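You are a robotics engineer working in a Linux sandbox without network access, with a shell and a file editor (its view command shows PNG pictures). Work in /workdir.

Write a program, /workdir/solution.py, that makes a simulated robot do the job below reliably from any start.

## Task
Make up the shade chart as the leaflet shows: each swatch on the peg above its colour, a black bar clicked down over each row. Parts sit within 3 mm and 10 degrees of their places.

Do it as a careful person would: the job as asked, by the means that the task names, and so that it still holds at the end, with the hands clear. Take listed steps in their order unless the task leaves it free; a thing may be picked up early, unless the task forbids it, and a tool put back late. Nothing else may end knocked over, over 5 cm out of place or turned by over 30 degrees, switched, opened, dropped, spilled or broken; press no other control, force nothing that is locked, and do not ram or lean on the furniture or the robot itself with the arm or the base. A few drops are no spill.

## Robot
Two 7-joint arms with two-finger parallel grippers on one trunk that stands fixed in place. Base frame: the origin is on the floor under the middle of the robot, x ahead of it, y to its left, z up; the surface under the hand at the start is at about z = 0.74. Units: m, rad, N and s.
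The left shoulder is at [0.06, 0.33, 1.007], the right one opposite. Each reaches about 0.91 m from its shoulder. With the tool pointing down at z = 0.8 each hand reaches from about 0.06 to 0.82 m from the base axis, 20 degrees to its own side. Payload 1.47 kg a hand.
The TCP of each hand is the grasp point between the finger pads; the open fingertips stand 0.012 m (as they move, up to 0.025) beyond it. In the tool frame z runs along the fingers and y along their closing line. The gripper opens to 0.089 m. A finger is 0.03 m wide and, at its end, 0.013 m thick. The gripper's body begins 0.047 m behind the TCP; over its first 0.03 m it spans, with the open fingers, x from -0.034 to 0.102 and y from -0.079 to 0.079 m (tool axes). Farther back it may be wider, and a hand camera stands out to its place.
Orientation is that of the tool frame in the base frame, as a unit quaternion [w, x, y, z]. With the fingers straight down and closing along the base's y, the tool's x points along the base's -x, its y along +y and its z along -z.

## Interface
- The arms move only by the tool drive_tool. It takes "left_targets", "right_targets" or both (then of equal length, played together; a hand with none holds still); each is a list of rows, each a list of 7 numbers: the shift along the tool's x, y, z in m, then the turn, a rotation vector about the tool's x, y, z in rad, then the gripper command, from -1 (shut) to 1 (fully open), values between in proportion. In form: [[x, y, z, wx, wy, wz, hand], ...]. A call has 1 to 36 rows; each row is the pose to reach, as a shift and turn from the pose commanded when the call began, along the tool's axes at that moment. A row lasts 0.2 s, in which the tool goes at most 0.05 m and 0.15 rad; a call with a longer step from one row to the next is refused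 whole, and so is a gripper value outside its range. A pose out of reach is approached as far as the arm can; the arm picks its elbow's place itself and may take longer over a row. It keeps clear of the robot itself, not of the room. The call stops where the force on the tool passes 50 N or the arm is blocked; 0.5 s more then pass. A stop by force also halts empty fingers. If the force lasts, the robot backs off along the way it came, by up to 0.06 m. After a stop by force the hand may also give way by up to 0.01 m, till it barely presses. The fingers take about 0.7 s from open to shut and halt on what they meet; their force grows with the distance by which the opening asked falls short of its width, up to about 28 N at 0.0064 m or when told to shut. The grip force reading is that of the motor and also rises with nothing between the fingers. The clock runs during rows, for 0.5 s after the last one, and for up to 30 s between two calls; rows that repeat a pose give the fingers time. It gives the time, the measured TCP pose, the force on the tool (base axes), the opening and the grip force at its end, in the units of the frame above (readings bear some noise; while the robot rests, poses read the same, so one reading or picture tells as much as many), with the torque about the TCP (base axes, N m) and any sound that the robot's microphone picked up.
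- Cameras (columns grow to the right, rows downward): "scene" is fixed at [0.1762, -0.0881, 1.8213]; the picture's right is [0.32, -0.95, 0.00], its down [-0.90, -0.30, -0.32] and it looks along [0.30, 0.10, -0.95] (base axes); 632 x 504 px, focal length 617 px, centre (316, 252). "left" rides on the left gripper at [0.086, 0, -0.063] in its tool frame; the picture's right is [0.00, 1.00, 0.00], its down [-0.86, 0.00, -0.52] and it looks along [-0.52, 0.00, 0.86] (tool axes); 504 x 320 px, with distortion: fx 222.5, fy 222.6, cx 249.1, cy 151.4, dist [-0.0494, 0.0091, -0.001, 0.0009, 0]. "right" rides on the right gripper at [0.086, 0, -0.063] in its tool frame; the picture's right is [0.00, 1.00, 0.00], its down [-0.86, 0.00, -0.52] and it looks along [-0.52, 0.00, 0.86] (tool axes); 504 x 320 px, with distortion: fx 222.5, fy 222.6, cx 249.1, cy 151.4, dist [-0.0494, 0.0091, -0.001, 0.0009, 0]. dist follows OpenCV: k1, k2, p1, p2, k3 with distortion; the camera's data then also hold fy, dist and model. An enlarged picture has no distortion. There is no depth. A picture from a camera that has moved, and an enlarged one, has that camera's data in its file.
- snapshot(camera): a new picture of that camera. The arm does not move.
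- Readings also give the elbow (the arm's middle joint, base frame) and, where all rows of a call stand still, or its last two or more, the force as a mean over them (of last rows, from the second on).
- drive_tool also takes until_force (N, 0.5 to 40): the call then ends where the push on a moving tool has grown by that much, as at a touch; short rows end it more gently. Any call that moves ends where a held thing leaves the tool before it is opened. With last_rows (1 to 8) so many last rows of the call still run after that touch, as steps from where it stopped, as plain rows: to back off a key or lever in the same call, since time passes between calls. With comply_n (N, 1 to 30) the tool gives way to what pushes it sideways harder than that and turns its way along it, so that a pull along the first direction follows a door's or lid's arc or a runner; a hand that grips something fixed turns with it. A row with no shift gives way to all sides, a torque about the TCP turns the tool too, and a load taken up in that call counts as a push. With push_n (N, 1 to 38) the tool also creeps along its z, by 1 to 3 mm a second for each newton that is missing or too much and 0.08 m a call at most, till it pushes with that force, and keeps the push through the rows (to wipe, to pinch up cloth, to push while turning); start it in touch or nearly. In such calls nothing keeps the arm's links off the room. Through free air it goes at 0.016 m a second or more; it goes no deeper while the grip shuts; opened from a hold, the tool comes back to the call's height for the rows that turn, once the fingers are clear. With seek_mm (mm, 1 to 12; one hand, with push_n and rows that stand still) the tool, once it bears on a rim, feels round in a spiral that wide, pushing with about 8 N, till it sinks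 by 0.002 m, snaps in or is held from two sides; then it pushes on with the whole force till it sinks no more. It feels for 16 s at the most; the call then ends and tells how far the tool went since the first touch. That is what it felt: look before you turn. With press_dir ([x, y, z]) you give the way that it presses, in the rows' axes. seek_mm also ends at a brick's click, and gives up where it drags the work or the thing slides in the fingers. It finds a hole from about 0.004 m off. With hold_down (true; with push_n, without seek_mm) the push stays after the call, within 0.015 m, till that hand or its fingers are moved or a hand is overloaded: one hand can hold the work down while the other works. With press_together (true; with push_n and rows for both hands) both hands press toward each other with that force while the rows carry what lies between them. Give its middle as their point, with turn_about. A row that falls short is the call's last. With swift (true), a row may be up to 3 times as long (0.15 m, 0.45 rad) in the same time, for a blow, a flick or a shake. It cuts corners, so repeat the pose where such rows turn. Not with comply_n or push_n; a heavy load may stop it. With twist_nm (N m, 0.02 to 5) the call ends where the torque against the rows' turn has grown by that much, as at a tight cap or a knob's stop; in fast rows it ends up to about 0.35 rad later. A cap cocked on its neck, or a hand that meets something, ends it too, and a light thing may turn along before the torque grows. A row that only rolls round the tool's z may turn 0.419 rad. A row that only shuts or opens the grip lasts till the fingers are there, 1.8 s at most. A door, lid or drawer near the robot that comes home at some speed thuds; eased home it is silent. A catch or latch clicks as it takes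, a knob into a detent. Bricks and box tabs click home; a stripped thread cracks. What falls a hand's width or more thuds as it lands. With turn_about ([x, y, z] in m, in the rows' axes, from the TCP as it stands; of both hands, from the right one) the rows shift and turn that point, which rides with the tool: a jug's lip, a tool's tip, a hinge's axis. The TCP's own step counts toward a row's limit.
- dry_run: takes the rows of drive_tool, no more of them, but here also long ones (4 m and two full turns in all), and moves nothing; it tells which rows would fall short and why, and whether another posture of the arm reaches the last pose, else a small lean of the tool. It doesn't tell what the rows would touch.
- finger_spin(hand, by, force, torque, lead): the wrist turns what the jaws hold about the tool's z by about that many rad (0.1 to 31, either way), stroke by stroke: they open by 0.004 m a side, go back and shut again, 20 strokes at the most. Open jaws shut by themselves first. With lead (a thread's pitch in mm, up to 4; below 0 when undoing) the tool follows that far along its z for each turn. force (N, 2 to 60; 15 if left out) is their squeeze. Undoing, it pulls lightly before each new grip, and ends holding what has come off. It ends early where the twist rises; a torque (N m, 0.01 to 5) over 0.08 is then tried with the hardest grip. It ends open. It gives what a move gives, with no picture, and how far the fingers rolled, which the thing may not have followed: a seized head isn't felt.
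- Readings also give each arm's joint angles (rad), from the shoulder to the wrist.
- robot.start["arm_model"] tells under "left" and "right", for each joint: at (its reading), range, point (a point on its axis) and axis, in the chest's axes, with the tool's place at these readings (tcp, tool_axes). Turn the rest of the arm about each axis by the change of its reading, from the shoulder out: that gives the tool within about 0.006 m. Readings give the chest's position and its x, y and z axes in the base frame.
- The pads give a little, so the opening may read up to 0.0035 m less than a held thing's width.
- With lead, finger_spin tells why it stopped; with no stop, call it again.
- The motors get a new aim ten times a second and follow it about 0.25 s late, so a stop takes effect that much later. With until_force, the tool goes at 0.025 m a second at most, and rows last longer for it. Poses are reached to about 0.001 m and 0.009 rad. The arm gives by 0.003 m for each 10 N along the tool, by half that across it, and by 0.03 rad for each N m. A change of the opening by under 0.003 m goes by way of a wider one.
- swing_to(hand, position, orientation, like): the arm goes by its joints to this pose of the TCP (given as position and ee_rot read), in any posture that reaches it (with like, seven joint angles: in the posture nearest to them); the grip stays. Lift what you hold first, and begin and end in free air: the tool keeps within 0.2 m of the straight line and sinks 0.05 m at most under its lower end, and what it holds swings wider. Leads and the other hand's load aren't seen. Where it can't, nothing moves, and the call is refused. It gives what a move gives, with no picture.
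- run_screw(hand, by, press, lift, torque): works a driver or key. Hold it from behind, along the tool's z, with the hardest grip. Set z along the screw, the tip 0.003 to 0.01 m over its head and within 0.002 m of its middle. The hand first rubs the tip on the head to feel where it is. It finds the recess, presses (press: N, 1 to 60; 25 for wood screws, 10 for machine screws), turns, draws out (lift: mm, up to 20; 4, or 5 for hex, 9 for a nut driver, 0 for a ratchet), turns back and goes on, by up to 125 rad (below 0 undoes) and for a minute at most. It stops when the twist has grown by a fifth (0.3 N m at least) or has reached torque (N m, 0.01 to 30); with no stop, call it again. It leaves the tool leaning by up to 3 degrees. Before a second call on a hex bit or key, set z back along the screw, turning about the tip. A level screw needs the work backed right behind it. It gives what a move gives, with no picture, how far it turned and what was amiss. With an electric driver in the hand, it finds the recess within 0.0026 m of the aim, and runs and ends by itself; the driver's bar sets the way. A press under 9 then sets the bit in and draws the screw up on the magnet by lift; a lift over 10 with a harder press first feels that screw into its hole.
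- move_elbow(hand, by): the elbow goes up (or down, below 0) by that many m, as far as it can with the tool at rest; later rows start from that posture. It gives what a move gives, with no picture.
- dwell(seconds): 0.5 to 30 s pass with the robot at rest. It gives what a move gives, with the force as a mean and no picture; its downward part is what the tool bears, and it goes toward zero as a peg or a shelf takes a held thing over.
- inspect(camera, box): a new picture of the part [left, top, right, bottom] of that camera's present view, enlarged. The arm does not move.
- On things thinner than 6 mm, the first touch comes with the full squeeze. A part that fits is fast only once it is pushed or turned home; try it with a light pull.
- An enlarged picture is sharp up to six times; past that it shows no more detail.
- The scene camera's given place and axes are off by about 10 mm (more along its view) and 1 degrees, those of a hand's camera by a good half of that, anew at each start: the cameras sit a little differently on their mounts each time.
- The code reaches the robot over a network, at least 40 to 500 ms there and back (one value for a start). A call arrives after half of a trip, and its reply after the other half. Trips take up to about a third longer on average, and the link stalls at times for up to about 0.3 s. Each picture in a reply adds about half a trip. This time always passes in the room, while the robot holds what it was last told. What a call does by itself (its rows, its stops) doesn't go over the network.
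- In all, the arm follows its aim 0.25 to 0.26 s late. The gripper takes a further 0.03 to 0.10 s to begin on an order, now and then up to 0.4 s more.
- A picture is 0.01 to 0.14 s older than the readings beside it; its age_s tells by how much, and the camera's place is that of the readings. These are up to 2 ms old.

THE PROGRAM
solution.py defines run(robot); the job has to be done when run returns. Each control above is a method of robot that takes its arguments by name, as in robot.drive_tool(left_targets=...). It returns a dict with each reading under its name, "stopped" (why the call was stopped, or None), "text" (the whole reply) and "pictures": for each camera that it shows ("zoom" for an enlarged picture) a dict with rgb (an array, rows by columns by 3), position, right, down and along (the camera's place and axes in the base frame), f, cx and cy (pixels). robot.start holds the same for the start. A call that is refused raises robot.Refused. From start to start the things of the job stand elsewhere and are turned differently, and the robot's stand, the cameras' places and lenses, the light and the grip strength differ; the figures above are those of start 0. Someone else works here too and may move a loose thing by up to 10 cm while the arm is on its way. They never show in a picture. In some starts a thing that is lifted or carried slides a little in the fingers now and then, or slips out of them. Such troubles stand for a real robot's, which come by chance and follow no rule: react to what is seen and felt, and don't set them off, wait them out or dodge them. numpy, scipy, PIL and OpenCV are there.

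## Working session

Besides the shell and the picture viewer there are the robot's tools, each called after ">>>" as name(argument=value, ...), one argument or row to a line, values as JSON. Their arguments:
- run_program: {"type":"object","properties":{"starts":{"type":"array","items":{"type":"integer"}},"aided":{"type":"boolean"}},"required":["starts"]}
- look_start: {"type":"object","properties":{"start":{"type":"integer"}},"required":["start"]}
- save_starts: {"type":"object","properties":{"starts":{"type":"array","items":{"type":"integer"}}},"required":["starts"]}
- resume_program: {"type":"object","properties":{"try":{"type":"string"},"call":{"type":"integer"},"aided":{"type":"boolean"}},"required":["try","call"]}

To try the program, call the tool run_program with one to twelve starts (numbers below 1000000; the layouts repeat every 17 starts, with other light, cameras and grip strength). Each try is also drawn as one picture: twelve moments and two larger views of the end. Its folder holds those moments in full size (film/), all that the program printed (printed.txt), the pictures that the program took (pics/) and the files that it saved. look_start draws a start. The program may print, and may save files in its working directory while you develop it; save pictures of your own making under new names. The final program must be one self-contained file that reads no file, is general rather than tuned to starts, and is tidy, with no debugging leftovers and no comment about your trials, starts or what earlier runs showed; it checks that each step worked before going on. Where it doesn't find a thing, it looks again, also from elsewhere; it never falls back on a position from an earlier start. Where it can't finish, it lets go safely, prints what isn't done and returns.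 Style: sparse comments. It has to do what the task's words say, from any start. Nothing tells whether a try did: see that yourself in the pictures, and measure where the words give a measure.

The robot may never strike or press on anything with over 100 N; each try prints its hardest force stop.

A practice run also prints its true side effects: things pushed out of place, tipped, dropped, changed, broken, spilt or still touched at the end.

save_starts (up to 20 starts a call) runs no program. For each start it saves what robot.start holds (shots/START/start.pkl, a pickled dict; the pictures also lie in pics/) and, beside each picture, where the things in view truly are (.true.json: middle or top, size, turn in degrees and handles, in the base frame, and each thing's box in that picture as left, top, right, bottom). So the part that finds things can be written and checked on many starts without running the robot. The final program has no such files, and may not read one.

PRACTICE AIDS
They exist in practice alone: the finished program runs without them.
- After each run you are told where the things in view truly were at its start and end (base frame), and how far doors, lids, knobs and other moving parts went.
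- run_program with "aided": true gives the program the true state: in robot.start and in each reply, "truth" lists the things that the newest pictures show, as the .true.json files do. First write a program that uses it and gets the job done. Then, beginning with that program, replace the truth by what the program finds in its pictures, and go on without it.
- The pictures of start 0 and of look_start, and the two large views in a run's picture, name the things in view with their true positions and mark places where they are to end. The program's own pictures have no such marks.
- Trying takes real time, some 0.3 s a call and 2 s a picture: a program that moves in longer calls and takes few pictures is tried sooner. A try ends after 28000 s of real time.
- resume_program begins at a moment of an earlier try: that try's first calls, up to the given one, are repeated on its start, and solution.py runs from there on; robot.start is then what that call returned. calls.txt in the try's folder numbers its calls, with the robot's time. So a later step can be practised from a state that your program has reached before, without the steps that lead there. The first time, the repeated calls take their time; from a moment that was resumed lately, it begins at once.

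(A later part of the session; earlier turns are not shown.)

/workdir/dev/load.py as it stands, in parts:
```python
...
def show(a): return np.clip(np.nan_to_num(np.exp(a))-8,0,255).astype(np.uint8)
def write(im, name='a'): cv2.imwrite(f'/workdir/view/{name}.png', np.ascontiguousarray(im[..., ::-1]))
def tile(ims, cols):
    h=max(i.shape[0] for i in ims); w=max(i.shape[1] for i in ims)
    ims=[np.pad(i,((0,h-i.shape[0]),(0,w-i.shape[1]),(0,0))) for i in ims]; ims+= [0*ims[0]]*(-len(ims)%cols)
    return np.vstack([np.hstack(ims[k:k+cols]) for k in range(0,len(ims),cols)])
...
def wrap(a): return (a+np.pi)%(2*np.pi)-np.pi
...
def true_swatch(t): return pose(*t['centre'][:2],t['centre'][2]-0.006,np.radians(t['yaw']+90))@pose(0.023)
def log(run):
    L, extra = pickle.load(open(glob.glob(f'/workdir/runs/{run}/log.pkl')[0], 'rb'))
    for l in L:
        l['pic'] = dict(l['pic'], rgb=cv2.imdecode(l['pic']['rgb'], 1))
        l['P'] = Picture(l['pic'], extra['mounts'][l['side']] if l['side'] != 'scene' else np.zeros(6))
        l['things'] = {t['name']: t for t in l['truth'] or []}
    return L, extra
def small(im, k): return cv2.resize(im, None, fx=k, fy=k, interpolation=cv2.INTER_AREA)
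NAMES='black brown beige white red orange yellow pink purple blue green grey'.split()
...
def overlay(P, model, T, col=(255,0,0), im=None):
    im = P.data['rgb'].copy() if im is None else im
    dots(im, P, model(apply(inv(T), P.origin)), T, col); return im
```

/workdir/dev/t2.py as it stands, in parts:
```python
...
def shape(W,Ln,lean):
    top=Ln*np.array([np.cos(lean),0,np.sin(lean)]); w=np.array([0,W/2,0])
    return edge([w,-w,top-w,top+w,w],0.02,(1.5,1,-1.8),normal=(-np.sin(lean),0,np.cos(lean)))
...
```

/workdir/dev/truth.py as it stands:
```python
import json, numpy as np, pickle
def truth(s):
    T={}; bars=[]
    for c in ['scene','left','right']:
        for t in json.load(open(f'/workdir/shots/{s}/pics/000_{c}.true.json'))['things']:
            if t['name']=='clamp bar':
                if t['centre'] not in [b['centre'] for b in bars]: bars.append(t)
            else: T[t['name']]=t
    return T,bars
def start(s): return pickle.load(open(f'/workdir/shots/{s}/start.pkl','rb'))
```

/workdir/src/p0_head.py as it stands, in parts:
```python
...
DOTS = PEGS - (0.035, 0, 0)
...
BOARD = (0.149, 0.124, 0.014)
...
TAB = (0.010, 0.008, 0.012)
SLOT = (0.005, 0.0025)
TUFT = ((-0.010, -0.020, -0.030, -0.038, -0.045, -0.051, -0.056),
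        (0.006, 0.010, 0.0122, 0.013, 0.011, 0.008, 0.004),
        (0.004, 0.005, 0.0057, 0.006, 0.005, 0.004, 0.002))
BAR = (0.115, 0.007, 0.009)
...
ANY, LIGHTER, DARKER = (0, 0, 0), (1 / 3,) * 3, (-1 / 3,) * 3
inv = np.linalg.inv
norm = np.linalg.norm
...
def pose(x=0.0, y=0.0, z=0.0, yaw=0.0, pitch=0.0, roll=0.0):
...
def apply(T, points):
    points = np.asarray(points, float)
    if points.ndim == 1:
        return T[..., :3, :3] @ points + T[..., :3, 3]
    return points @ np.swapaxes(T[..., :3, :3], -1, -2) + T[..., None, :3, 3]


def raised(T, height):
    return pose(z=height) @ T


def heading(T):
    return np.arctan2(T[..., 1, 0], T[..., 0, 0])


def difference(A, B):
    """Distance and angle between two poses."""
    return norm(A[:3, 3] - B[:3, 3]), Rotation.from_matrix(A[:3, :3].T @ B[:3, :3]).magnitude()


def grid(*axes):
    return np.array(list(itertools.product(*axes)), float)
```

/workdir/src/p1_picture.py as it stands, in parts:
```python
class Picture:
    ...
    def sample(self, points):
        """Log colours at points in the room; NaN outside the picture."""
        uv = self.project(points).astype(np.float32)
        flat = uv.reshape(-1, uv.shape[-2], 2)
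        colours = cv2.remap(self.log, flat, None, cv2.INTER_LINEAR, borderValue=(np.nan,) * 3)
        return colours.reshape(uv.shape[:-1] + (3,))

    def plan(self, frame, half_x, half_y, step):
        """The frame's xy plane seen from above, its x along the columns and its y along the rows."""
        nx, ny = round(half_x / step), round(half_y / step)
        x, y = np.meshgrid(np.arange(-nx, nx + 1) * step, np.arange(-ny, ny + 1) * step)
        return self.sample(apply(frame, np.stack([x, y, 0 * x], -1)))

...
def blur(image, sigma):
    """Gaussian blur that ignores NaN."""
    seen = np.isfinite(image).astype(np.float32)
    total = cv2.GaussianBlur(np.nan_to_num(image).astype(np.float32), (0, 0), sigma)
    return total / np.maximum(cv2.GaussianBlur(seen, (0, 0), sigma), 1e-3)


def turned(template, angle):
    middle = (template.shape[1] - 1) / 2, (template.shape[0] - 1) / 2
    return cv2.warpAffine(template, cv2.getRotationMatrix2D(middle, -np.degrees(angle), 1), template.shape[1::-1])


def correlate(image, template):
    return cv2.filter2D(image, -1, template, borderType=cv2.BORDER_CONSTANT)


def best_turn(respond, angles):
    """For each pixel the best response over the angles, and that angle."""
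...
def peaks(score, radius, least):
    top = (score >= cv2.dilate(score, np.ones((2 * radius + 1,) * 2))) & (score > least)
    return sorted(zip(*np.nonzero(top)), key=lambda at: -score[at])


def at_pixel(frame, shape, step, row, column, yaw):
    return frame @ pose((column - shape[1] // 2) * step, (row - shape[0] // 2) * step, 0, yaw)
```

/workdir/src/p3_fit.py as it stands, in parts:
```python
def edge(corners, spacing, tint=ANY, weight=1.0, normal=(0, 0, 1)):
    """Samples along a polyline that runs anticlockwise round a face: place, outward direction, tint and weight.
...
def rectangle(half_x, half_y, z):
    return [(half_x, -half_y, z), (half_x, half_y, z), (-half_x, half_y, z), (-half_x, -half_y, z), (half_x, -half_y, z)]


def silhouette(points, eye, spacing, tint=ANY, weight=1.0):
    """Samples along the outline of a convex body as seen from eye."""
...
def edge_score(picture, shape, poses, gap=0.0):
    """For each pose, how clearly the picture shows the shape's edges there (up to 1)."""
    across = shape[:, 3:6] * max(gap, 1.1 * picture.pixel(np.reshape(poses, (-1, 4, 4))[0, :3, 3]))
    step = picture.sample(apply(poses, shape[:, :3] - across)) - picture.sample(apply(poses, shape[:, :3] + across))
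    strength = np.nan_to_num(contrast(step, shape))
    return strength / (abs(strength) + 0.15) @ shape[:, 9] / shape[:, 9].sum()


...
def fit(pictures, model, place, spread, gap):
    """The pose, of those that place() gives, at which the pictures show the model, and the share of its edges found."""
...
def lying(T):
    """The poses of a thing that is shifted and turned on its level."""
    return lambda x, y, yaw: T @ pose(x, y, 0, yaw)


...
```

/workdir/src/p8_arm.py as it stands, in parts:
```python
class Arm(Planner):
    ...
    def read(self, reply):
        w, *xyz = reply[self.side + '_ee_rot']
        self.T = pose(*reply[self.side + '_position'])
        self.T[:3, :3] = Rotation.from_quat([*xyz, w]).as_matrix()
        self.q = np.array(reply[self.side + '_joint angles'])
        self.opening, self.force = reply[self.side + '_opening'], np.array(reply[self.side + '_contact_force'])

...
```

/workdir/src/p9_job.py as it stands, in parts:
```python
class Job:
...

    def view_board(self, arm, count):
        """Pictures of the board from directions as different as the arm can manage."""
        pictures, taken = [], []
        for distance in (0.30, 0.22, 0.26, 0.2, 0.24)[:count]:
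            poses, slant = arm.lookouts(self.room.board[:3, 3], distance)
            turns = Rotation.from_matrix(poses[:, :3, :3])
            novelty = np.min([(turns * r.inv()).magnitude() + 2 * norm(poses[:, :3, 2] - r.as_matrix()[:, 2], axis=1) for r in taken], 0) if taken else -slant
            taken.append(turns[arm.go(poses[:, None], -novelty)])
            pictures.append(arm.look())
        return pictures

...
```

View /workdir/view/a.png

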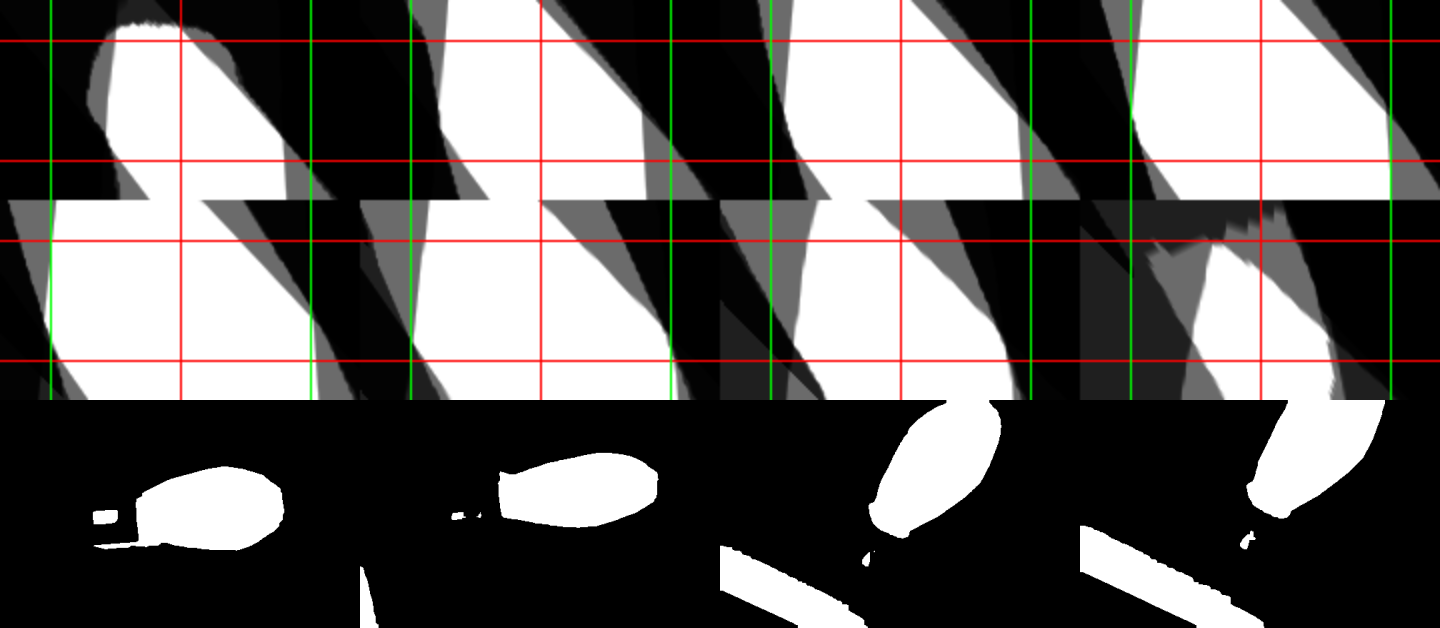

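```bash
cd /workdir/src; python - <<'EOF'
s=open('p0_head.py').read()
a=s.index('TUFT = '); b=s.index('BAR = ')
s=s[:a]+"""TUFT = ((-0.010, -0.022, -0.038, -0.050, -0.056), (0.0065, 0.0105, 0.0132, 0.0098, 0.0045),
        (0.0048, 0.0046, 0.0042, 0.003, 0.002))
"""+s[b:]
open('p0_head.py','w').write(s)
EOF
cat > p5_parts.py <<'EOF'
def box(half_x, half_y, height):
    return grid((-half_x, half_x), (-half_y, half_y), (0, height))


TUFT_POINTS = np.array([(x, width * np.cos(a), depth * (1 + np.sin(a)))
                        for x, width, depth in zip(*TUFT) for a in np.linspace(0, 2 * np.pi, 12, endpoint=False)])
TAB_TOP = np.vstack([edge(rectangle(*TAB), 0.002), edge(rectangle(*SLOT, TAB[2]), 0.0013, ANY, 1.5)])


def swatch_model(eye):
    tuft = silhouette(TUFT_POINTS, eye, 0.003, ANY, 0.6)
    return np.vstack([TAB_TOP, tuft[tuft[:, 0] < -0.016]])


def swatch_guesses(picture, centre, half):
    """Poses near a point at which the picture shows a dark slot in a tab with something like a tuft beside it."""
    step = 0.0013
    frame = pose(*centre)
    tops = picture.plan(raised(frame, TAB[2]), half, half, step).mean(-1)
    tops = np.nan_to_num(np.tanh((tops - blur(tops, 5)) / 0.4))
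    colours = picture.plan(raised(frame, 0.005), half, half, step)
    ground = cv2.medianBlur(np.uint8(40 * np.nan_to_num(colours, nan=np.nanmedian(colours))), 51) / 40
    grain = np.sqrt(blur(((colours - blur(colours, 1)) ** 2).mean(-1), 1.5))
    odd = np.nan_to_num(np.tanh(norm(colours - ground, axis=-1) / 0.6 + grain / 0.15)).astype(np.float32)

    x, y = np.meshgrid(*[np.arange(-50, 51) * step] * 2)
    slot = (abs(x) < SLOT[0]) & (abs(y) < SLOT[1])
    rim = (abs(x) < TAB[0]) & (abs(y) < TAB[1]) & ~slot
    spare = np.interp(-x, -np.array(TUFT[0]), TUFT[1], left=-1, right=-1) - abs(y)
    tuft = (spare > 0) & (x < -0.015)
    around = (cv2.dilate(np.uint8(tuft), np.ones((11, 11))) > 0) & ~tuft & (x < -0.02)
    tab_mask, tuft_mask = (np.float32(a / a.sum() - b / b.sum()) for a, b in ((rim, slot), (tuft, around)))
    best, yaw = best_turn(lambda a: np.minimum(correlate(tops, turned(tab_mask, a)), 0.6)
                          + correlate(odd, turned(tuft_mask, a)), np.radians(np.arange(0, 360, 12.0)))
    return [at_pixel(frame, best.shape, step, *at, yaw[at]) for at in peaks(best, 8, 0.55)[:20]]


def find_swatches(picture, centre, half):
    found = [fit([picture], swatch_model, lying(T), (0.0015, 0.0015, 0.1), 0.0015) for T in swatch_guesses(picture, centre, half)]
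    return found


EOF
cd ../dev; cat > t7.py <<'EOF'
exec(open('load.py').read())
rows=[]; t0=time.time(); n=0
for run in sys.argv[1:]:
    L,e=log(run); s=int(run.split('start')[1]); TT=truth(s%17)[0]
    for l in L: TT.update(l['things'])
    SS={k:true_swatch(t) for k,t in TT.items() if 'swatch' in k}; hit={k:0 for k in SS}
    for i,l in enumerate(L):
        if 'scan' not in l['stack'] or l['side']!='left': continue
        P=l['P']; d=P.axes@[(252-P.data['cx'])/P.data['f'],(160-P.data['cy'])/P.data['f'],1]; c=P.origin+d*(0.74-P.origin[2])/d[2]; n+=1
        for T,q in find_swatches(P,c,0.19):
            k=min(SS,key=lambda k:difference(T,SS[k])[0]); d,a=difference(T,SS[k])
            good=d<0.005 and a<0.2
            if good: hit[k]=max(hit[k],q)
            rows.append((good,q,d,a,s,i,*T[:2,3]))
    print(run,{k[:4]:round(v,2) for k,v in hit.items() if v<0.9})
R=np.array(rows); print('s/pic',(time.time()-t0)/n,len(R)/n)
g=R[R[:,0]==1]; b=R[R[:,0]==0]
print('good',len(g),np.percentile(g[:,1],[0,5,25,50]),'d',np.percentile(g[:,2],[50,90,100]),'a',np.percentile(g[:,3],[50,90,100]))
print('bad',len(b)); print(b[np.argsort(-b[:,1])[:12]].round(3))
EOF
python t7.py 008_start0 009_start1 009_start3 009_start9 009_start13 2>&1 | sed 's/np.float64//g'
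```

```text
008_start0 {'blac': (0.84), 'beig': 0, 'whit': 0, 'oran': (0.89), 'yell': (0.87), 'pink': (0.87), 'purp': 0, 'gree': 0}
009_start1 {'blac': 0, 'beig': (0.88), 'whit': 0, 'red ': (0.84), 'pink': 0, 'purp': 0, 'blue': 0, 'grey': 0}
009_start3 {'blac': 0, 'brow': (0.85), 'beig': 0, 'whit': 0, 'oran': 0, 'yell': 0, 'pink': 0, 'purp': 0, 'blue': 0}
009_start9 {'brow': 0, 'beig': 0, 'whit': (0.89), 'red ': 0, 'pink': 0, 'gree': 0, 'grey': 0}
009_start13 {'whit': 0, 'red ': 0, 'oran': 0, 'yell': (0.75), 'pink': (0.83), 'grey': 0}
s/pic 2.782486629486084 19.7
good 45 [0.6863 0.7183 0.8717 0.9105] d [0.0008 0.0018 0.0024] a [0.0117 0.019  0.0282]
bad 546
[[ 0.     0.652  0.002  3.134  0.    16.     0.434  0.373]
 [ 0.     0.652  0.006  0.022 13.    17.     0.717  0.403]
 [ 0.     0.609  0.093  2.577  9.    12.     0.786  0.029]
 [ 0.     0.605  0.006  0.136 13.    16.     0.556  0.361]
 [ 0.     0.594  0.059  1.549 13.    12.     0.76   0.033]
 [ 0.     0.56   0.006  0.077  9.    14.     0.763  0.209]
 [ 0.     0.556  0.008  0.129  9.    17.     0.707  0.364]
 [ 0.     0.543  0.011  0.165  1.    12.     0.581  0.162]
 [ 0.     0.541  0.009  0.178  1.    17.     0.482  0.424]
 [ 0.     0.541  0.011  0.197 13.    17.     0.657  0.291]
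 [ 0.     0.533  0.011  0.179  9.    12.     0.572  0.082]
 [ 0.     0.525  0.01   0.164  1.    13.     0.798  0.153]]
```

```bash
cd /workdir/dev; cat > t8.py <<'EOF'
exec(open('load.py').read())
import inspect
src=open('../src/p5_parts.py').read(); src=src.replace("    return [at_pixel(frame, best","    global DBG; DBG=(tops,odd,best,colours)\n    return [at_pixel(frame, best"); exec(src)
L,e=log(sys.argv[1]); ims=[]
for i in map(int,sys.argv[2:]):
    P=L[i]['P']; d=P.axes@[(252-P.data['cx'])/P.data['f'],(160-P.data['cy'])/P.data['f'],1]; c=P.origin+d*(0.74-P.origin[2])/d[2]
    G=swatch_guesses(P,c,0.19); tops,odd,best,col=DBG
    g=lambda a:np.repeat(np.uint8(np.clip(a,0,1)*255)[...,None],3,2)
    im=show(col)
    for T in G:
        p=(apply(T,[(0,0,0),(-.05,0,0)])[:,:2]-c[:2])/.0013+im.shape[0]//2; cv2.arrowedLine(im,tuple(p[0].astype(int)),tuple(p[1].astype(int)),(255,0,0))
    ims+=[im,g(tops/2+.5),g(odd),g(best/1.5)]
write(small(tile(ims,4),1.2))
EOF
python t8.py 009_start9 12 17
```

```text
(no output)
```

View /workdir/view/a.png

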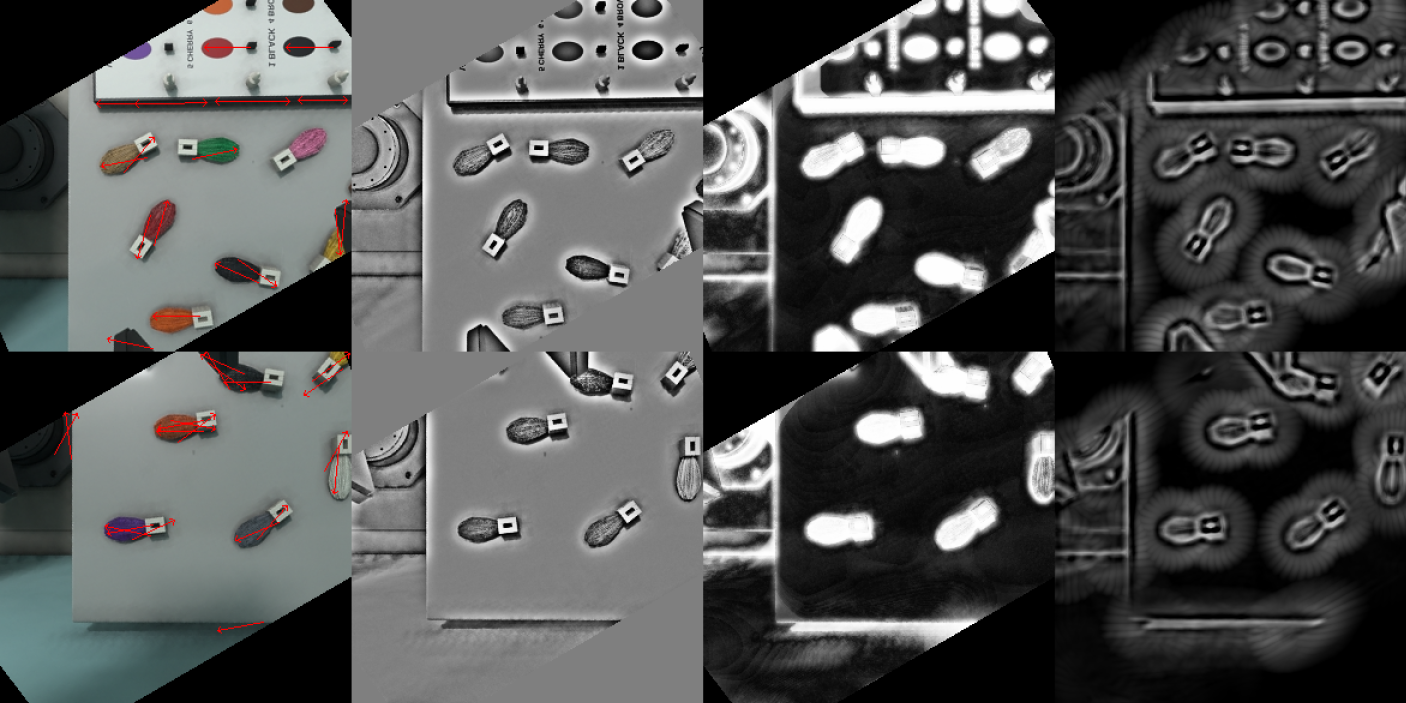

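```bash
cd /workdir/src; python - <<'EOF'
s=open('p5_parts.py').read()
a=s.index("    x, y = np.meshgrid(*[np.arange(-50"); b=s.index("def find_swatches")
s=s[:a]+'''    x, y = np.meshgrid(*[np.arange(-50, 51) * step] * 2)
    slot = (abs(x) < SLOT[0] - step / 2) & (abs(y) < SLOT[1] - step / 2)
    tab = (abs(x) < TAB[0] - step / 2) & (abs(y) < TAB[1] - step / 2)
    sides = [tab & side for side in (x > SLOT[0], x < -SLOT[0], y > SLOT[1], y < -SLOT[1])]
    sides = [np.float32(side / side.sum() - slot / slot.sum())[39:-39, 39:-39] for side in sides]
    tuft = (np.interp(-x, -np.array(TUFT[0]), TUFT[1], right=-1) > abs(y)) & (x < -0.015)
    around = (cv2.dilate(np.uint8(tuft), np.ones((11, 11))) > 0) & ~tuft & (x < -0.02)
    tuft = np.float32(tuft / tuft.sum() - 0.5 * around / around.sum())

    def respond(angle):
        framed = np.min([correlate(tops, turned(side, angle)) for side in sides], 0)
        return np.maximum(framed, 0) * correlate(odd, turned(tuft, angle))

    best, yaw = best_turn(respond, np.radians(np.arange(0, 360, 12.0)))
    return [at_pixel(frame, best.shape, step, *at, yaw[at]) for at in peaks(best, 8, 0.12)[:20]]


'''+s[b:]
open('p5_parts.py','w').write(s)
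EOF
cd ../dev; python t7.py 008_start0 009_start1 009_start3 009_start9 009_start13 2>&1 | sed 's/np.float64//g'; python t8.py 009_start9 12 17
```

```text
008_start0 {'beig': (0.83), 'oran': (0.89), 'yell': (0.88), 'pink': (0.89)}
009_start1 {'blac': (0.85), 'beig': (0.88), 'whit': (0.85), 'pink': (0.81), 'purp': (0.89), 'blue': (0.89)}
009_start3 {'brow': (0.85), 'beig': (0.79), 'whit': (0.89), 'oran': (0.88), 'yell': (0.89), 'pink': (0.89), 'blue': (0.89)}
009_start9 {'brow': (0.88), 'whit': (0.89), 'pink': (0.88), 'gree': (0.85), 'grey': (0.89)}
009_start13 {'oran': (0.85), 'pink': (0.83), 'grey': (0.89)}
s/pic 4.5391173760096235 19.7
good 124 [0.5958 0.7706 0.844  0.8882] d [0.0008 0.0017 0.0046] a [0.0112 0.0259 0.1015]
bad 467
[[ 0.     0.723  0.001  3.126  9.    13.     0.568  0.073]
 [ 0.     0.702  0.     3.124  3.    12.     0.626  0.217]
 [ 0.     0.698  0.     3.117  0.    12.     0.601  0.222]
 [ 0.     0.652  0.002  3.134  0.    16.     0.434  0.373]
 [ 0.     0.63   0.006  0.021 13.    17.     0.717  0.403]
 [ 0.     0.605  0.006  0.136 13.    16.     0.556  0.361]
 [ 0.     0.531  0.152  2.934  3.    14.     0.755  0.139]
 [ 0.     0.52   0.011  0.17  13.    17.     0.661  0.292]
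 [ 0.     0.517  0.011  0.183  1.    17.     0.611  0.314]
 [ 0.     0.503  0.013  0.07   0.    15.     0.759  0.223]
 [ 0.     0.501  0.01   0.151  0.    17.     0.501  0.304]
 [ 0.     0.499  0.038  2.971 13.    13.     0.797  0.17 ]]
```

View /workdir/view/a.png

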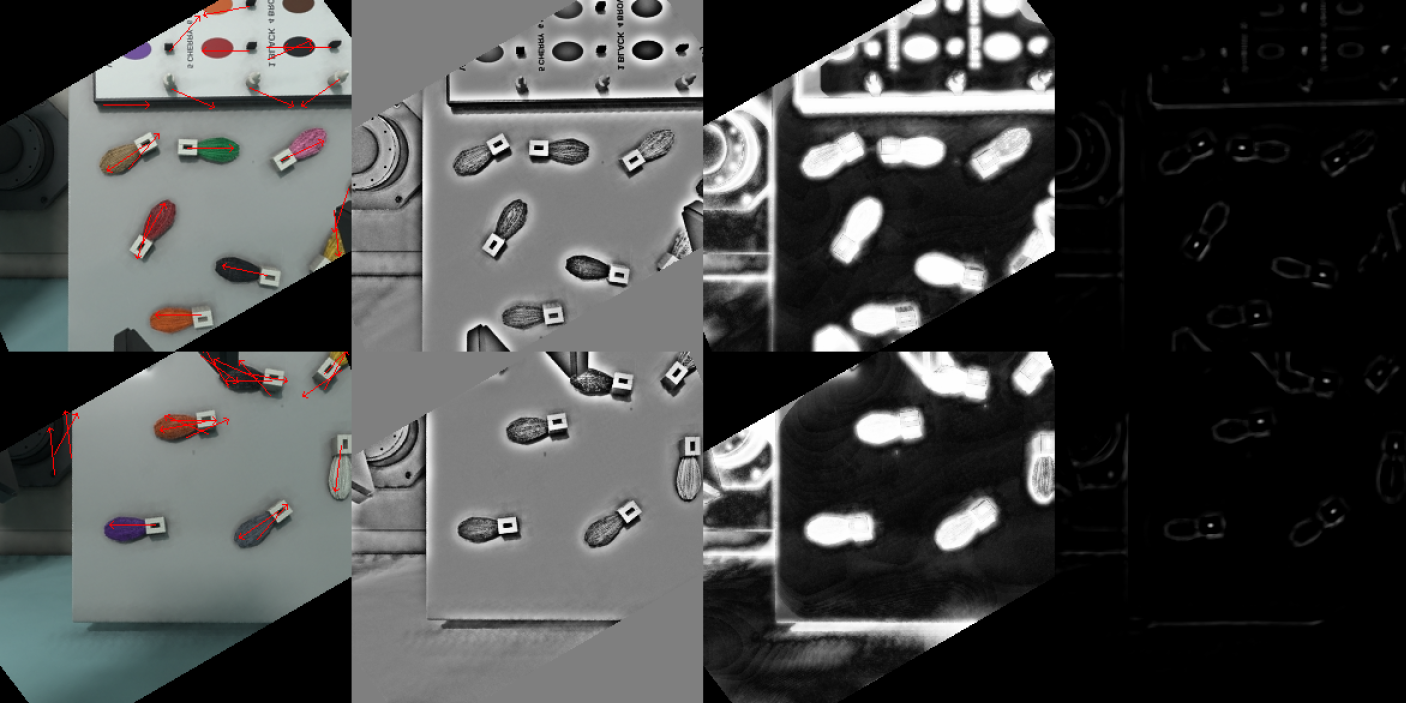

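```bash
cd /workdir/dev; cat > t9.py <<'EOF'
exec(open('load.py').read())
src=open('../src/p5_parts.py').read(); src=src.replace("return [at_pixel(frame, best.shape, step, *at, yaw[at]) for","return [(at_pixel(frame, best.shape, step, *at, yaw[at]),best[at]) for"); exec(src)
rows=[]; t0=time.time(); n=0
for run in sys.argv[1:]:
    L,e=log(run); s=int(run.split('start')[1]); TT=truth(s%17)[0]
    for l in L: TT.update(l['things'])
    SS={k:true_swatch(t) for k,t in TT.items() if 'swatch' in k}
    for i,l in enumerate(L):
        if 'scan' not in l['stack'] or l['side']!='left': continue
        P=l['P']; d=P.axes@[(252-P.data['cx'])/P.data['f'],(160-P.data['cy'])/P.data['f'],1]; c=P.origin+d*(0.74-P.origin[2])/d[2]; n+=1
        for T,q in swatch_guesses(P,c,0.19):
            k=min(SS,key=lambda k:difference(T,SS[k])[0]); d,a=difference(T,SS[k])
            rows.append((d<0.005 and a<0.3,q,edge_score(P,swatch_model(apply(inv(T),P.origin)),T,0.002),d,a))
R=np.array(rows); print('s/pic',(time.time()-t0)/n,len(R)/n)
g=R[R[:,0]==1]; b=R[R[:,0]==0]
for c in (1,2,3,4): print(np.percentile(g[:,c],[0,2,5,25,50,100]),np.percentile(b[:,c],[50,75,90,97,100]))
EOF
python t9.py 008_start0 009_start1 009_start3 009_start9 009_start13 009_start5 009_start16
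```

```text
s/pic 1.7928528388341267 19.523809523809526
[0.3133 0.4432 0.585  0.8554 0.9751 1.263 ] [0.3673 0.4845 0.5531 0.6071 0.7347]
[0.4176 0.6068 0.6742 0.7312 0.7657 0.8471] [0.4499 0.5078 0.57   0.6444 0.7267]
[0.0001 0.0002 0.0002 0.0005 0.0008 0.0028] [0.0859 0.1323 0.1709 0.2163 0.2711]
[0.     0.     0.     0.0349 0.0698 0.2793] [1.8675 2.7925 2.9322 3.044  3.1241]
```

```bash
cd /workdir/src; python - <<'EOF'
s=open('p5_parts.py').read()
s=s.replace("""    tops = picture.plan(raised(frame, TAB[2]), half, half, step).mean(-1)
    tops = np.nan_to_num(np.tanh((tops - blur(tops, 5)) / 0.4))
""","""    tops = np.nan_to_num(picture.plan(raised(frame, TAB[2]), half, half, step).mean(-1))
""")
s=s.replace("np.maximum(framed, 0) *","np.clip(framed, 0, 0.7) *").replace("np.radians(np.arange(0, 360, 12.0))","np.radians(np.arange(0, 360, 15.0))").replace("8, 0.12)","8, 0.06)")
open('p5_parts.py','w').write(s)
EOF
cd ../dev; python t9.py 008_start0 009_start1 009_start3 009_start9 009_start13 009_start5 009_start16;  OPENBLAS_NUM_THREADS=1 python t9.py 008_start0 | head -1
```

```text
s/pic 1.5828494344438826 19.761904761904763
[0.2858 0.3206 0.3469 0.4798 0.5006 0.5424] [0.2487 0.3462 0.3933 0.4609 0.5194]
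[0.55   0.5984 0.6316 0.6982 0.7398 0.836 ] [0.4533 0.5101 0.5664 0.6241 0.7267]
[0.0001 0.0002 0.0003 0.001  0.0016 0.0039] [0.0851 0.1306 0.1711 0.2176 0.3081]
[0.     0.0175 0.0175 0.0349 0.0698 0.2793] [1.693  2.618  2.9147 3.0543 3.1241]
s/pic 1.504989226659139 20.0
```

```bash
cd /workdir/dev; python - <<'EOF'
exec(open('load.py').read())
step=0.0013
x, y = np.meshgrid(*[np.arange(-50, 51) * step] * 2)
slot = (abs(x) < SLOT[0] - step / 2) & (abs(y) < SLOT[1] - step / 2)
tab = (abs(x) < TAB[0] - step / 2) & (abs(y) < TAB[1] - step / 2)
sides = [tab & side for side in (x > SLOT[0], x < -SLOT[0], y > SLOT[1], y < -SLOT[1])]
print(slot.sum(),[s.sum() for s in sides])
sides = [np.float32(side / side.sum() - slot / slot.sum())[39:-39, 39:-39] for side in sides]
print([turned(sides[0],a).sum() for a in (0,.3,.7)])
print(peaks.__code__.co_varnames)
EOF
sed -i 's/g(tops\/2+.5)/g(tops\/5.5)/; s/best\/1.5/best*2/' t8.py; python t8.py 009_start9 12
```

```text
21 [np.int64(44), np.int64(44), np.int64(60), np.int64(60)]
[np.float32(1.8626451e-08), np.float32(-0.00627473), np.float32(-0.003932655)]
('score', 'radius', 'least', 'top')
```

View /workdir/view/a.png

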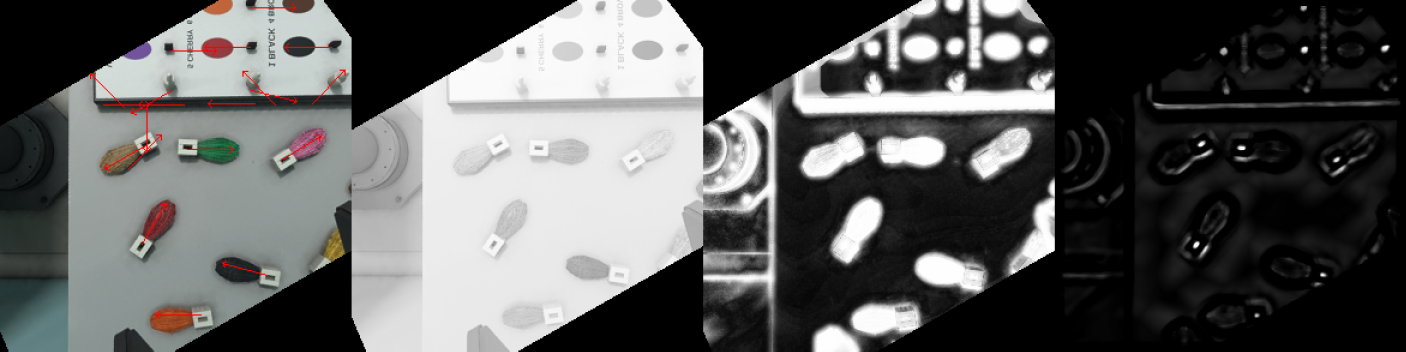

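```bash
cd /workdir/src; python - <<'EOF'
s=open('p5_parts.py').read()
s=s.replace("""    tops = np.nan_to_num(picture.plan(raised(frame, TAB[2]), half, half, step).mean(-1))
""","""    tops = picture.plan(raised(frame, TAB[2]), half, half, step).mean(-1)
    tops = np.nan_to_num(tops - np.nanmedian(tops))
""")
s=s.replace("""    slot = (abs(x) < SLOT[0] - step / 2) & (abs(y) < SLOT[1] - step / 2)
""","""    along, across = abs(y) < SLOT[1] - step / 2, abs(x) < SLOT[0] - step / 2
    slot = along & across
""")
s=s.replace("(x > SLOT[0], x < -SLOT[0], y > SLOT[1], y < -SLOT[1])","(along & (x > SLOT[0]), along & (x < -SLOT[0]), across & (y > SLOT[1]), across & (y < -SLOT[1]))")
s=s.replace("8, 0.06)[:20]","8, 0.12)[:30]")
open('p5_parts.py','w').write(s)
EOF
cd ../dev; sed -i 's/^            k=min(SS,key=lambda k:difference(T,SS\[k\])\[0\]); d,a=difference(T,SS\[k\])$/            if (abs(apply(inv(e["room"]["board"]),T[:3,3]))[:2]<BOARD[:2]).all(): continue\n&/' t9.py; python t9.py 008_start0 009_start1 009_start3 009_start9 009_start13 009_start5 009_start16
```

```text
s/pic 1.3173432123093378 14.952380952380953
[0.1909 0.2444 0.3171 0.4464 0.4883 0.5424] [0.2245 0.2787 0.3229 0.3692 0.4273]
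[0.3924 0.4845 0.6004 0.7078 0.7475 0.844 ] [0.509  0.5612 0.6117 0.6554 0.7618]
[0.0001 0.0002 0.0003 0.0008 0.0013 0.0039] [0.1008 0.147  0.1921 0.2274 0.2681]
[0.     0.0175 0.0175 0.0349 0.0873 0.2967] [1.4486 2.4609 2.81   3.0369 3.1067]
```

```bash
cd /workdir/dev; sed -i 's/g(tops\/5.5)/g(tops\/3+.5)/' t8.py; python t8.py 009_start3 13 16
```

```text
(no output)
```

View /workdir/view/a.png

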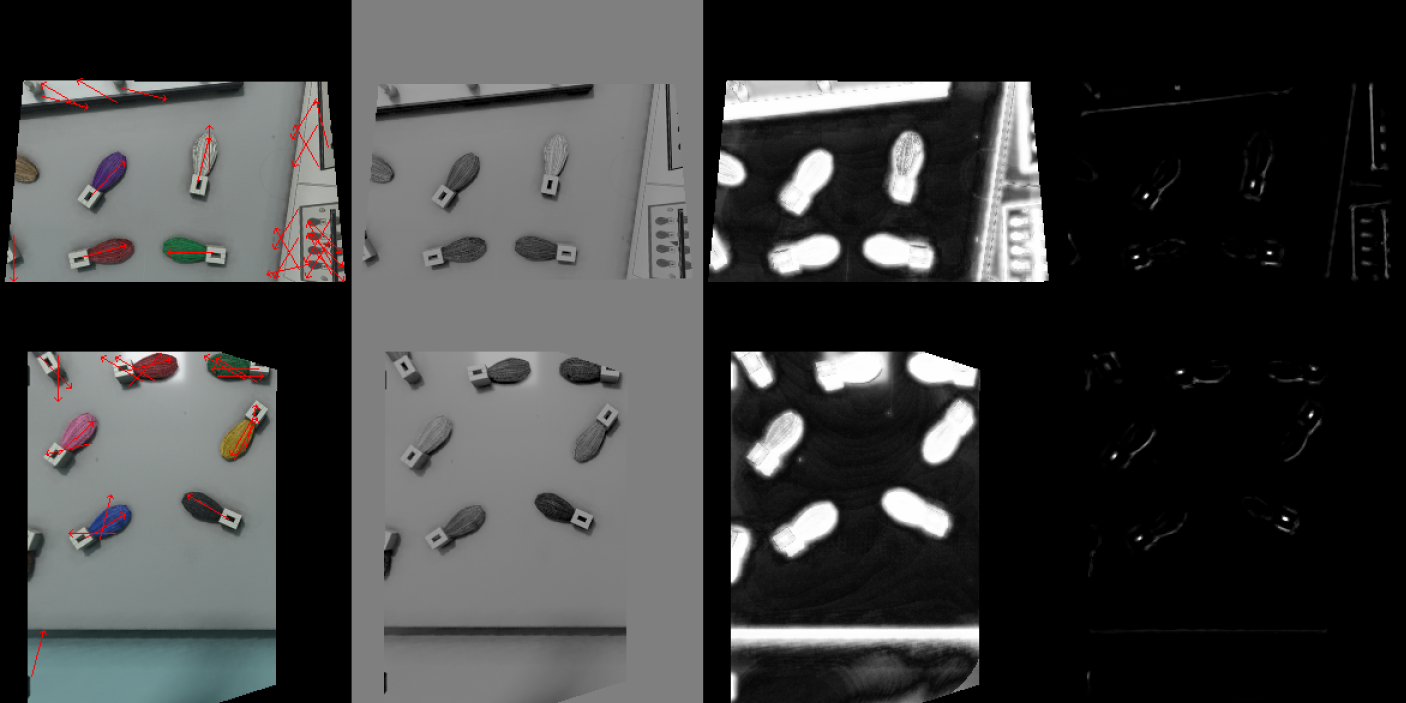

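```bash
cd /workdir/src; python - <<'EOF'
s=open('p5_parts.py').read()
a=s.index("def find_swatches")
s=s[:a]+'''def tuft_colour(picture, T):
    """The tuft's colour against the white of its tab."""
    tuft = picture.sample(apply(T, grid(np.linspace(-0.044, -0.02, 12), np.linspace(-0.005, 0.005, 9), [0.008])))
    tab = picture.sample(apply(T, grid(np.linspace(-0.008, 0.008, 9), (-0.006, -0.0045, 0.0045, 0.006), [TAB[2]])))
    return np.median(tuft, 0) - np.median(tab, 0)


def dot_colours(pictures, board):
    """Each dot's colour against the white of the sheet."""
    inside = DOTS[:, None] + grid((-0.007, 0, 0.007), (-0.004, 0, 0.004), [0])
    beside = DOTS[:, None] + grid((-0.008, 0, 0.008), (-0.017, 0.017), [0])
    return np.nanmedian([np.median(p.sample(apply(board, inside)), 1) - np.median(p.sample(apply(board, beside)), 1) for p in pictures], 0)


def find_swatches(picture, centre, half, possible):
    """Pose, colour and quality of the swatches that lie wholly in the picture, at places that are possible."""
    found = []
    for guess in swatch_guesses(picture, centre, half):
        if possible(guess) and not any(overlap(guess, T) for T, _, quality in found if quality > 0.8):
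            T, quality = fit([picture], swatch_model, lying(guess), (0.0015, 0.0015, 0.1), 0.0015)
            colour = tuft_colour(picture, T)
            if quality > 0.7 and np.isfinite(colour).all():
                found.append((T, colour, quality))
    return found


def overlap(A, B):
    spine = grid((0, -0.012, -0.024, -0.036, -0.046), [0], [0])
    return cdist(apply(A, spine), apply(B, spine)).min() < 0.011


'''
open('p5_parts.py','w').write(s)
EOF
cd ../dev; cat > t10.py <<'EOF'
exec(open('load.py').read())
out={}
for run in sys.argv[1:]:
    L,e=log(run); s=int(run.split('start')[1]); TT=truth(s%17)[0]
    for l in L: TT.update(l['things'])
    SS={k:true_swatch(t) for k,t in TT.items() if 'swatch' in k}; B=e['room']['board']; rows=[]
    D=dot_colours([l['P'] for l in L if l['side']=='left' and 'view_board' in l['stack']],B)
    for i,l in enumerate(L):
        if 'scan' not in l['stack'] or l['side']!='left': continue
        P=l['P']; d=P.axes@[(252-P.data['cx'])/P.data['f'],(160-P.data['cy'])/P.data['f'],1]; c=P.origin+d*(0.74-P.origin[2])/d[2]
        for T,col,q in find_swatches(P,c,0.17,lambda T:(abs(apply(inv(B),T[:3,3]))[:2]>BOARD[:2]).any()):
            k=min(SS,key=lambda k:difference(T,SS[k])[0]); d,a=difference(T,SS[k])
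            if d<.005 and a<.2: rows.append((NAMES.index(k.split()[0]),*col,q))
            else: print('false',run,i,T[:2,3],round(q,2),round(d,3),round(a,2))
    out[run]=(D,np.array(rows)); print(run,'missing',[NAMES[k] for k in range(12) if k not in out[run][1][:,0]])
pickle.dump(out,open('colours.pkl','wb'))
EOF
export OPENBLAS_NUM_THREADS=1; time python t10.py 008_start0 009_start1 009_start3 009_start5 009_start7 009_start8 009_start9 009_start10 009_start13 009_start16
python - <<'EOF'
import pickle,numpy as np
np.set_printoptions(precision=2,suppress=True)
o=pickle.load(open('colours.pkl','rb')); D=np.array([v[0] for v in o.values()]); R=np.vstack([v[1] for v in o.values()])
M=np.array([[1/3,1/3,1/3],[1,-1,0],[0,1,-1]]).T
for k,n in enumerate('black brown beige white red orange yellow pink purple blue green grey'.split()):
    r=R[R[:,0]==k,1:4]@M; d=D[:,k]@M
    print(f'{n:7}',d.mean(0),d.std(0),'|',r.mean(0),r.std(0),r.min(0),r.max(0))
EOF
```

```text
008_start0 missing []
009_start1 missing []
009_start3 missing []
009_start5 missing []
009_start7 missing []
009_start8 missing []
009_start9 missing []
009_start10 missing []
009_start13 missing []
009_start16 missing []
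black   [-1.44 -0.02 -0.06] [0.21 0.02 0.01] | [-1.47 -0.07 -0.08] [0.14 0.04 0.01] [-1.67 -0.14 -0.1 ] [-1.23 -0.01 -0.06]
brown   [-1.13  0.34  0.18] [0.09 0.04 0.04] | [-1.24  0.24  0.09] [0.09 0.02 0.02] [-1.37  0.22  0.05] [-1.08  0.28  0.13]
beige   [-0.45  0.18  0.3 ] [0.01 0.01 0.01] | [-0.69  0.17  0.24] [0.09 0.01 0.01] [-0.82  0.15  0.22] [-0.56  0.19  0.26]
white   [-0.01  0.01  0.03] [0. 0. 0.] | [-0.21 -0.01  0.01] [0.09 0.01 0.01] [-0.43 -0.04  0.  ] [-0.07  0.01  0.03]
red     [-1.04  1.11 -0.08] [0.07 0.1  0.02] | [-1.1   0.86 -0.1 ] [0.1  0.1  0.01] [-1.27  0.68 -0.12] [-0.94  1.05 -0.07]
orange  [-0.75  0.71  0.62] [0.03 0.02 0.04] | [-0.86  0.69  0.45] [0.08 0.03 0.07] [-1.    0.62  0.32] [-0.73  0.74  0.61]
yellow  [-0.48  0.17  1.07] [0.03 0.   0.08] | [-0.67  0.19  0.98] [0.07 0.01 0.11] [-0.8   0.17  0.73] [-0.52  0.22  1.13]
pink    [-0.24  0.5  -0.27] [0.01 0.03 0.02] | [-0.43  0.54 -0.31] [0.05 0.03 0.02] [-0.58  0.49 -0.33] [-0.32  0.6  -0.29]
purple  [-0.81  0.55 -0.93] [0.02 0.02 0.02] | [-0.93  0.39 -0.78] [0.12 0.07 0.08] [-1.1   0.25 -0.92] [-0.66  0.53 -0.66]
blue    [-0.77 -0.49 -0.69] [0.03 0.05 0.02] | [-0.92 -0.39 -0.67] [0.07 0.07 0.03] [-1.05 -0.54 -0.74] [-0.78 -0.29 -0.62]
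green   [-0.85 -0.91  0.42] [0.08 0.15 0.03] | [-1.   -0.83  0.35] [0.1  0.14 0.03] [-1.2  -1.03  0.29] [-0.85 -0.62  0.39]
grey    [-0.59 -0.04 -0.08] [0.04 0.01 0.01] | [-0.88 -0.06 -0.11] [0.23 0.02 0.02] [-1.64 -0.11 -0.12] [-0.74 -0.04 -0.03]
real	2m53.241s
user	2m48.024s
sys	0m1.044s
```

```bash
cd /workdir/src; cat >> p5_parts.py <<'EOF'
def bar_model(eye):
    shape = silhouette(box(*BAR), eye, 0.002, DARKER)
    return shape[(abs(shape[:, 0]) > BAR[0] - 1e-4) | (np.arange(len(shape)) % 3 == 0)]


def tilting(T):
    return lambda x, y, z, yaw, pitch: T @ pose(x, y, z, yaw, pitch)


def bar_guesses(picture, centre, half):
    """Poses near a point at which the picture shows a dark stripe of a bar's size."""
    step = 0.003
    frame = raised(pose(*centre), 0.006)
    light = picture.plan(raised(frame, BAR[2] / 2), half, half, step).max(-1)
    dark = np.nan_to_num(np.tanh((blur(light, 6) - light) / 0.3))
    x, y = np.meshgrid(*[np.arange(-46, 47) * step] * 2)
    bar = (abs(x) < BAR[0]) & (abs(y) < BAR[1])
    beside = (abs(x) < BAR[0]) & (abs(y) > 0.011) & (abs(y) < 0.019)
    beyond = (abs(x) > BAR[0] + 0.002) & (abs(x) < BAR[0] + 0.015) & (abs(y) < BAR[1])
    model = np.float32(bar / bar.sum() - 0.8 * beside / beside.sum() - 0.2 * beyond / beyond.sum())
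    best, yaw = best_turn(lambda a: correlate(dark, turned(model, a)), np.radians(np.arange(0, 180, 2.0)))
    return [at_pixel(frame, best.shape, step, *at, yaw[at]) for at in peaks(best, 5, 0.7)[:8]]


def find_bars(pictures, centre, half, possible):
    """Pose and quality of the bars near a point, the clearest first."""
    found = []
    for guess in (g for picture in pictures for g in bar_guesses(picture, centre, half)):
        if possible(guess) and not any(in_line(guess, T) for T, quality in found if quality > 0.8):
            found.append(fit(pictures, bar_model, tilting(guess), (0.006, 0.003, 0.006, 0.015, 0.04), 0.004))
    found = sorted((f for f in found if f[1] > 0.3), key=lambda f: -f[1])
    return [f for k, f in enumerate(found) if not any(in_line(f[0], T) for T, _ in found[:k])]


def in_line(A, B):
    x, y, _ = apply(inv(A), B[:3, 3])
    return abs(x) < 0.15 and abs(y) < 0.012 and abs(A[:3, 0] @ B[:3, 0]) > 0.99


EOF
cd ../dev; cat >> load.py <<'EOF'
def bar_error(T, bars):
    def err(b):
        c=apply(T,(0,0,BAR[2]/2)); a=np.radians(b['yaw']); d=c-b['centre']
        return np.r_[1000*(d[0]*np.cos(a)+d[1]*np.sin(a)),1000*(-d[0]*np.sin(a)+d[1]*np.cos(a)),1000*d[2],np.degrees(wrap(2*(heading(T)-a))/2),abs(np.degrees(np.arcsin(T[2,0])))-b['tilt']]
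    return min((err(b) for b in bars),key=norm)
EOF
cat > t11.py <<'EOF'
exec(open('load.py').read())
ims=[]
for run in sys.argv[1:]:
    L,e=log(run); s=int(run.split('start')[1]); bars=truth(s%17)[1]; B=e['room']['board']
    Ps=[l['P'] for l in L if 'scan' in l['stack'] and l['side']=='right']; t0=time.time()
    F=find_bars(Ps,np.array([B[0,3],B[1,3]-0.28,0.74]),0.3,lambda T:(abs(apply(inv(B),T[:3,3]))[:2]>BOARD[:2]).any())
    print(run,round(time.time()-t0,1),' '.join(f'{q:.2f}{bar_error(T,bars).round(1)}' for T,q in F))
    for P in Ps:
        im=P.data['rgb'].copy()
        for T,q in F: overlay(P,bar_model,T,(0,255,0) if q>.6 else (255,0,0),im)
        ims.append(im)
write(small(tile(ims[-12:],4),.75))
EOF
export OPENBLAS_NUM_THREADS=1; python t11.py 009_start1 009_start5  009_start8 009_start9 009_start16 008_start0 009_start3 009_start7  009_start10 009_start13 009_start14
```

```text
009_start1 4.9 0.86[ 1.   1.9 -0.8 -1.   0.5] 0.72[ 1.5  1.9 -1.2 -0.9  0.4] 0.65[137.9  64.7 -61.9 -22.9  28.5] 0.63[133.2  66.  -63.3 -17.1  20.6] 0.56[-0.2  1.6 -1.8 -1.   0.4] 0.37[-154.3   25.3  -12.9   86.     0.3]
009_start5 6.1 0.61[-6.4 -6.6 25.3  0.5  5.8] 0.59[ 0.9  1.9 -1.5 -0.6  0.1] 0.53[ 0.8  2.2 56.4 -0.9 24.2] 0.47[ 145.9 -206.4   -4.    78.5    0.5] 0.33[-35.4 106.2  -6.2   0.8   1.2]
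009_start8 4.2 0.99[-3.   0.2 -0.5  0.6  0.2] 0.75[ 1.6 -0.2  1.8  0.7  0.8] 0.65[-2.   0.7 -0.   0.7  0.3] 0.46[22.3 46.  -5.4 -1.6  0.2] 0.44[-52.1  97.8 -80.5  -1.9   0.4] 0.32[138.4 -81.6  63.2 -21.2   4.4]
009_start9 3.6 0.98[-0.3 -0.3 -1.  -0.4  0. ] 0.82[-0.2 -1.4 -0.8 -0.3  0.1] 0.55[ 0.7 -1.1 -0.5  0.5  0.2] 0.50[-87.5  45.2 -11.9   0.7   1.2] 0.47[-168.3   60.3  -36.8    7.3   11.8]
009_start16 4.7 0.84[-0.9  1.2 -0.5  0.5  0.6] 0.81[ 6.7 -4.9 37.8  2.6 20.5] 0.73[ 27.4 120.8 -93.5  15.7   3. ] 0.71[-0.1 -1.4 -1.  -0.1  0.4] 0.47[ -4.8  64.8 -10.9  11.7   4.2] 0.33[-198.7 -112.8    3.5  -77.4    2.2] 0.32[-73.1  45.   -6.5  17.    5.1]
008_start0 5.4 0.80[-1.3  1.1 -1.7 -0.2  0. ] 0.68[-0.2 -0.9 -1.8 -0.3 -3.1] 0.58[-1.1  1.3 -1.8 -0.2  0. ] 0.53[227.5 -36.1  76.9  16.9  -4.2] 0.52[-13.6  74.  -26.2   2.6  14.5] 0.40[-285.9    2.1  -11.3   85.8    1.5] 0.39[ 43.8  59.8 -12.4  -5.5   1.1]
009_start3 5.4 0.98[-0.6  0.6 -1.7  0.   0.2] 0.73[ 0.3  0.6 -2.1  0.2 -1.1] 0.72[-0.7  0.3 -1.4 -0.1  0. ] 0.61[ 13.3  63.1 -40.7 -12.7  10.7] 0.57[-282.4  207.4  -36.3   49.8   -3.9] 0.40[-124.8  -77.2  -62.7  -41.    -4. ] 0.32[  80.2 -264.9  -15.8   88.5   11.4]
009_start7 3.8 0.86[-2.5  0.5  3.7 -0.2  1.3] 0.71[-154.9 -149.8  -92.2   -0.5    6.9] 0.61[-0.5 -0.1 -1.  -0.1  0. ] 0.49[ 0.6  1.  -1.2  0.1  0.1] 0.32[-209.3  288.2   -1.8  -84.5    1.7]
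009_start10 4.2 1.00[-1.2  0.1 -0.7  0.4  0.3] 0.60[-1.6  0.6 -0.5  0.3  0.1] 0.59[-247.1   97.9  -10.7   89.6    0.7] 0.56[ 1.8 -0.2 -0.3  0.3  0. ] 0.50[-121.2   24.3   -4.1    0.7    1.3]
009_start13 6.5 0.78[-0.8  0.  -0.5 -0.4  0.3] 0.60[ 1.3 -0.7 -0.5  0.2  0.1] 0.60[ 0.5  0.4 -0.6 -0.3  0.2] 0.54[-36.6 149.5 -26.8  -2.6   5.5] 0.48[100.6 -95.3 -19.2  -2.9  -0.3] 0.48[-88.3 155.  -27.    5.7  17.8] 0.33[-190.4   46.8   16.   -25.     9.1] 0.32[-196.4  142.8  -11.7   86.4    1. ]
009_start14 5.9 0.99[ 1.3  1.3 -2.1  0.3 -0.4] 0.79[-139.9   95.5  -11.2   88.7   -4.6] 0.71[ 2.6 -3.1 21.4 -2.   9.2] 0.61[10.9  1.6 -4.4  0.9 -3.3] 0.61[-104.6   78.4  -65.7   25.7   21.6] 0.49[-13.9  55.2  -8.    7.5  -4.5] 0.43[ 1.9 -0.4 -6.8  0.5  0.7]
```

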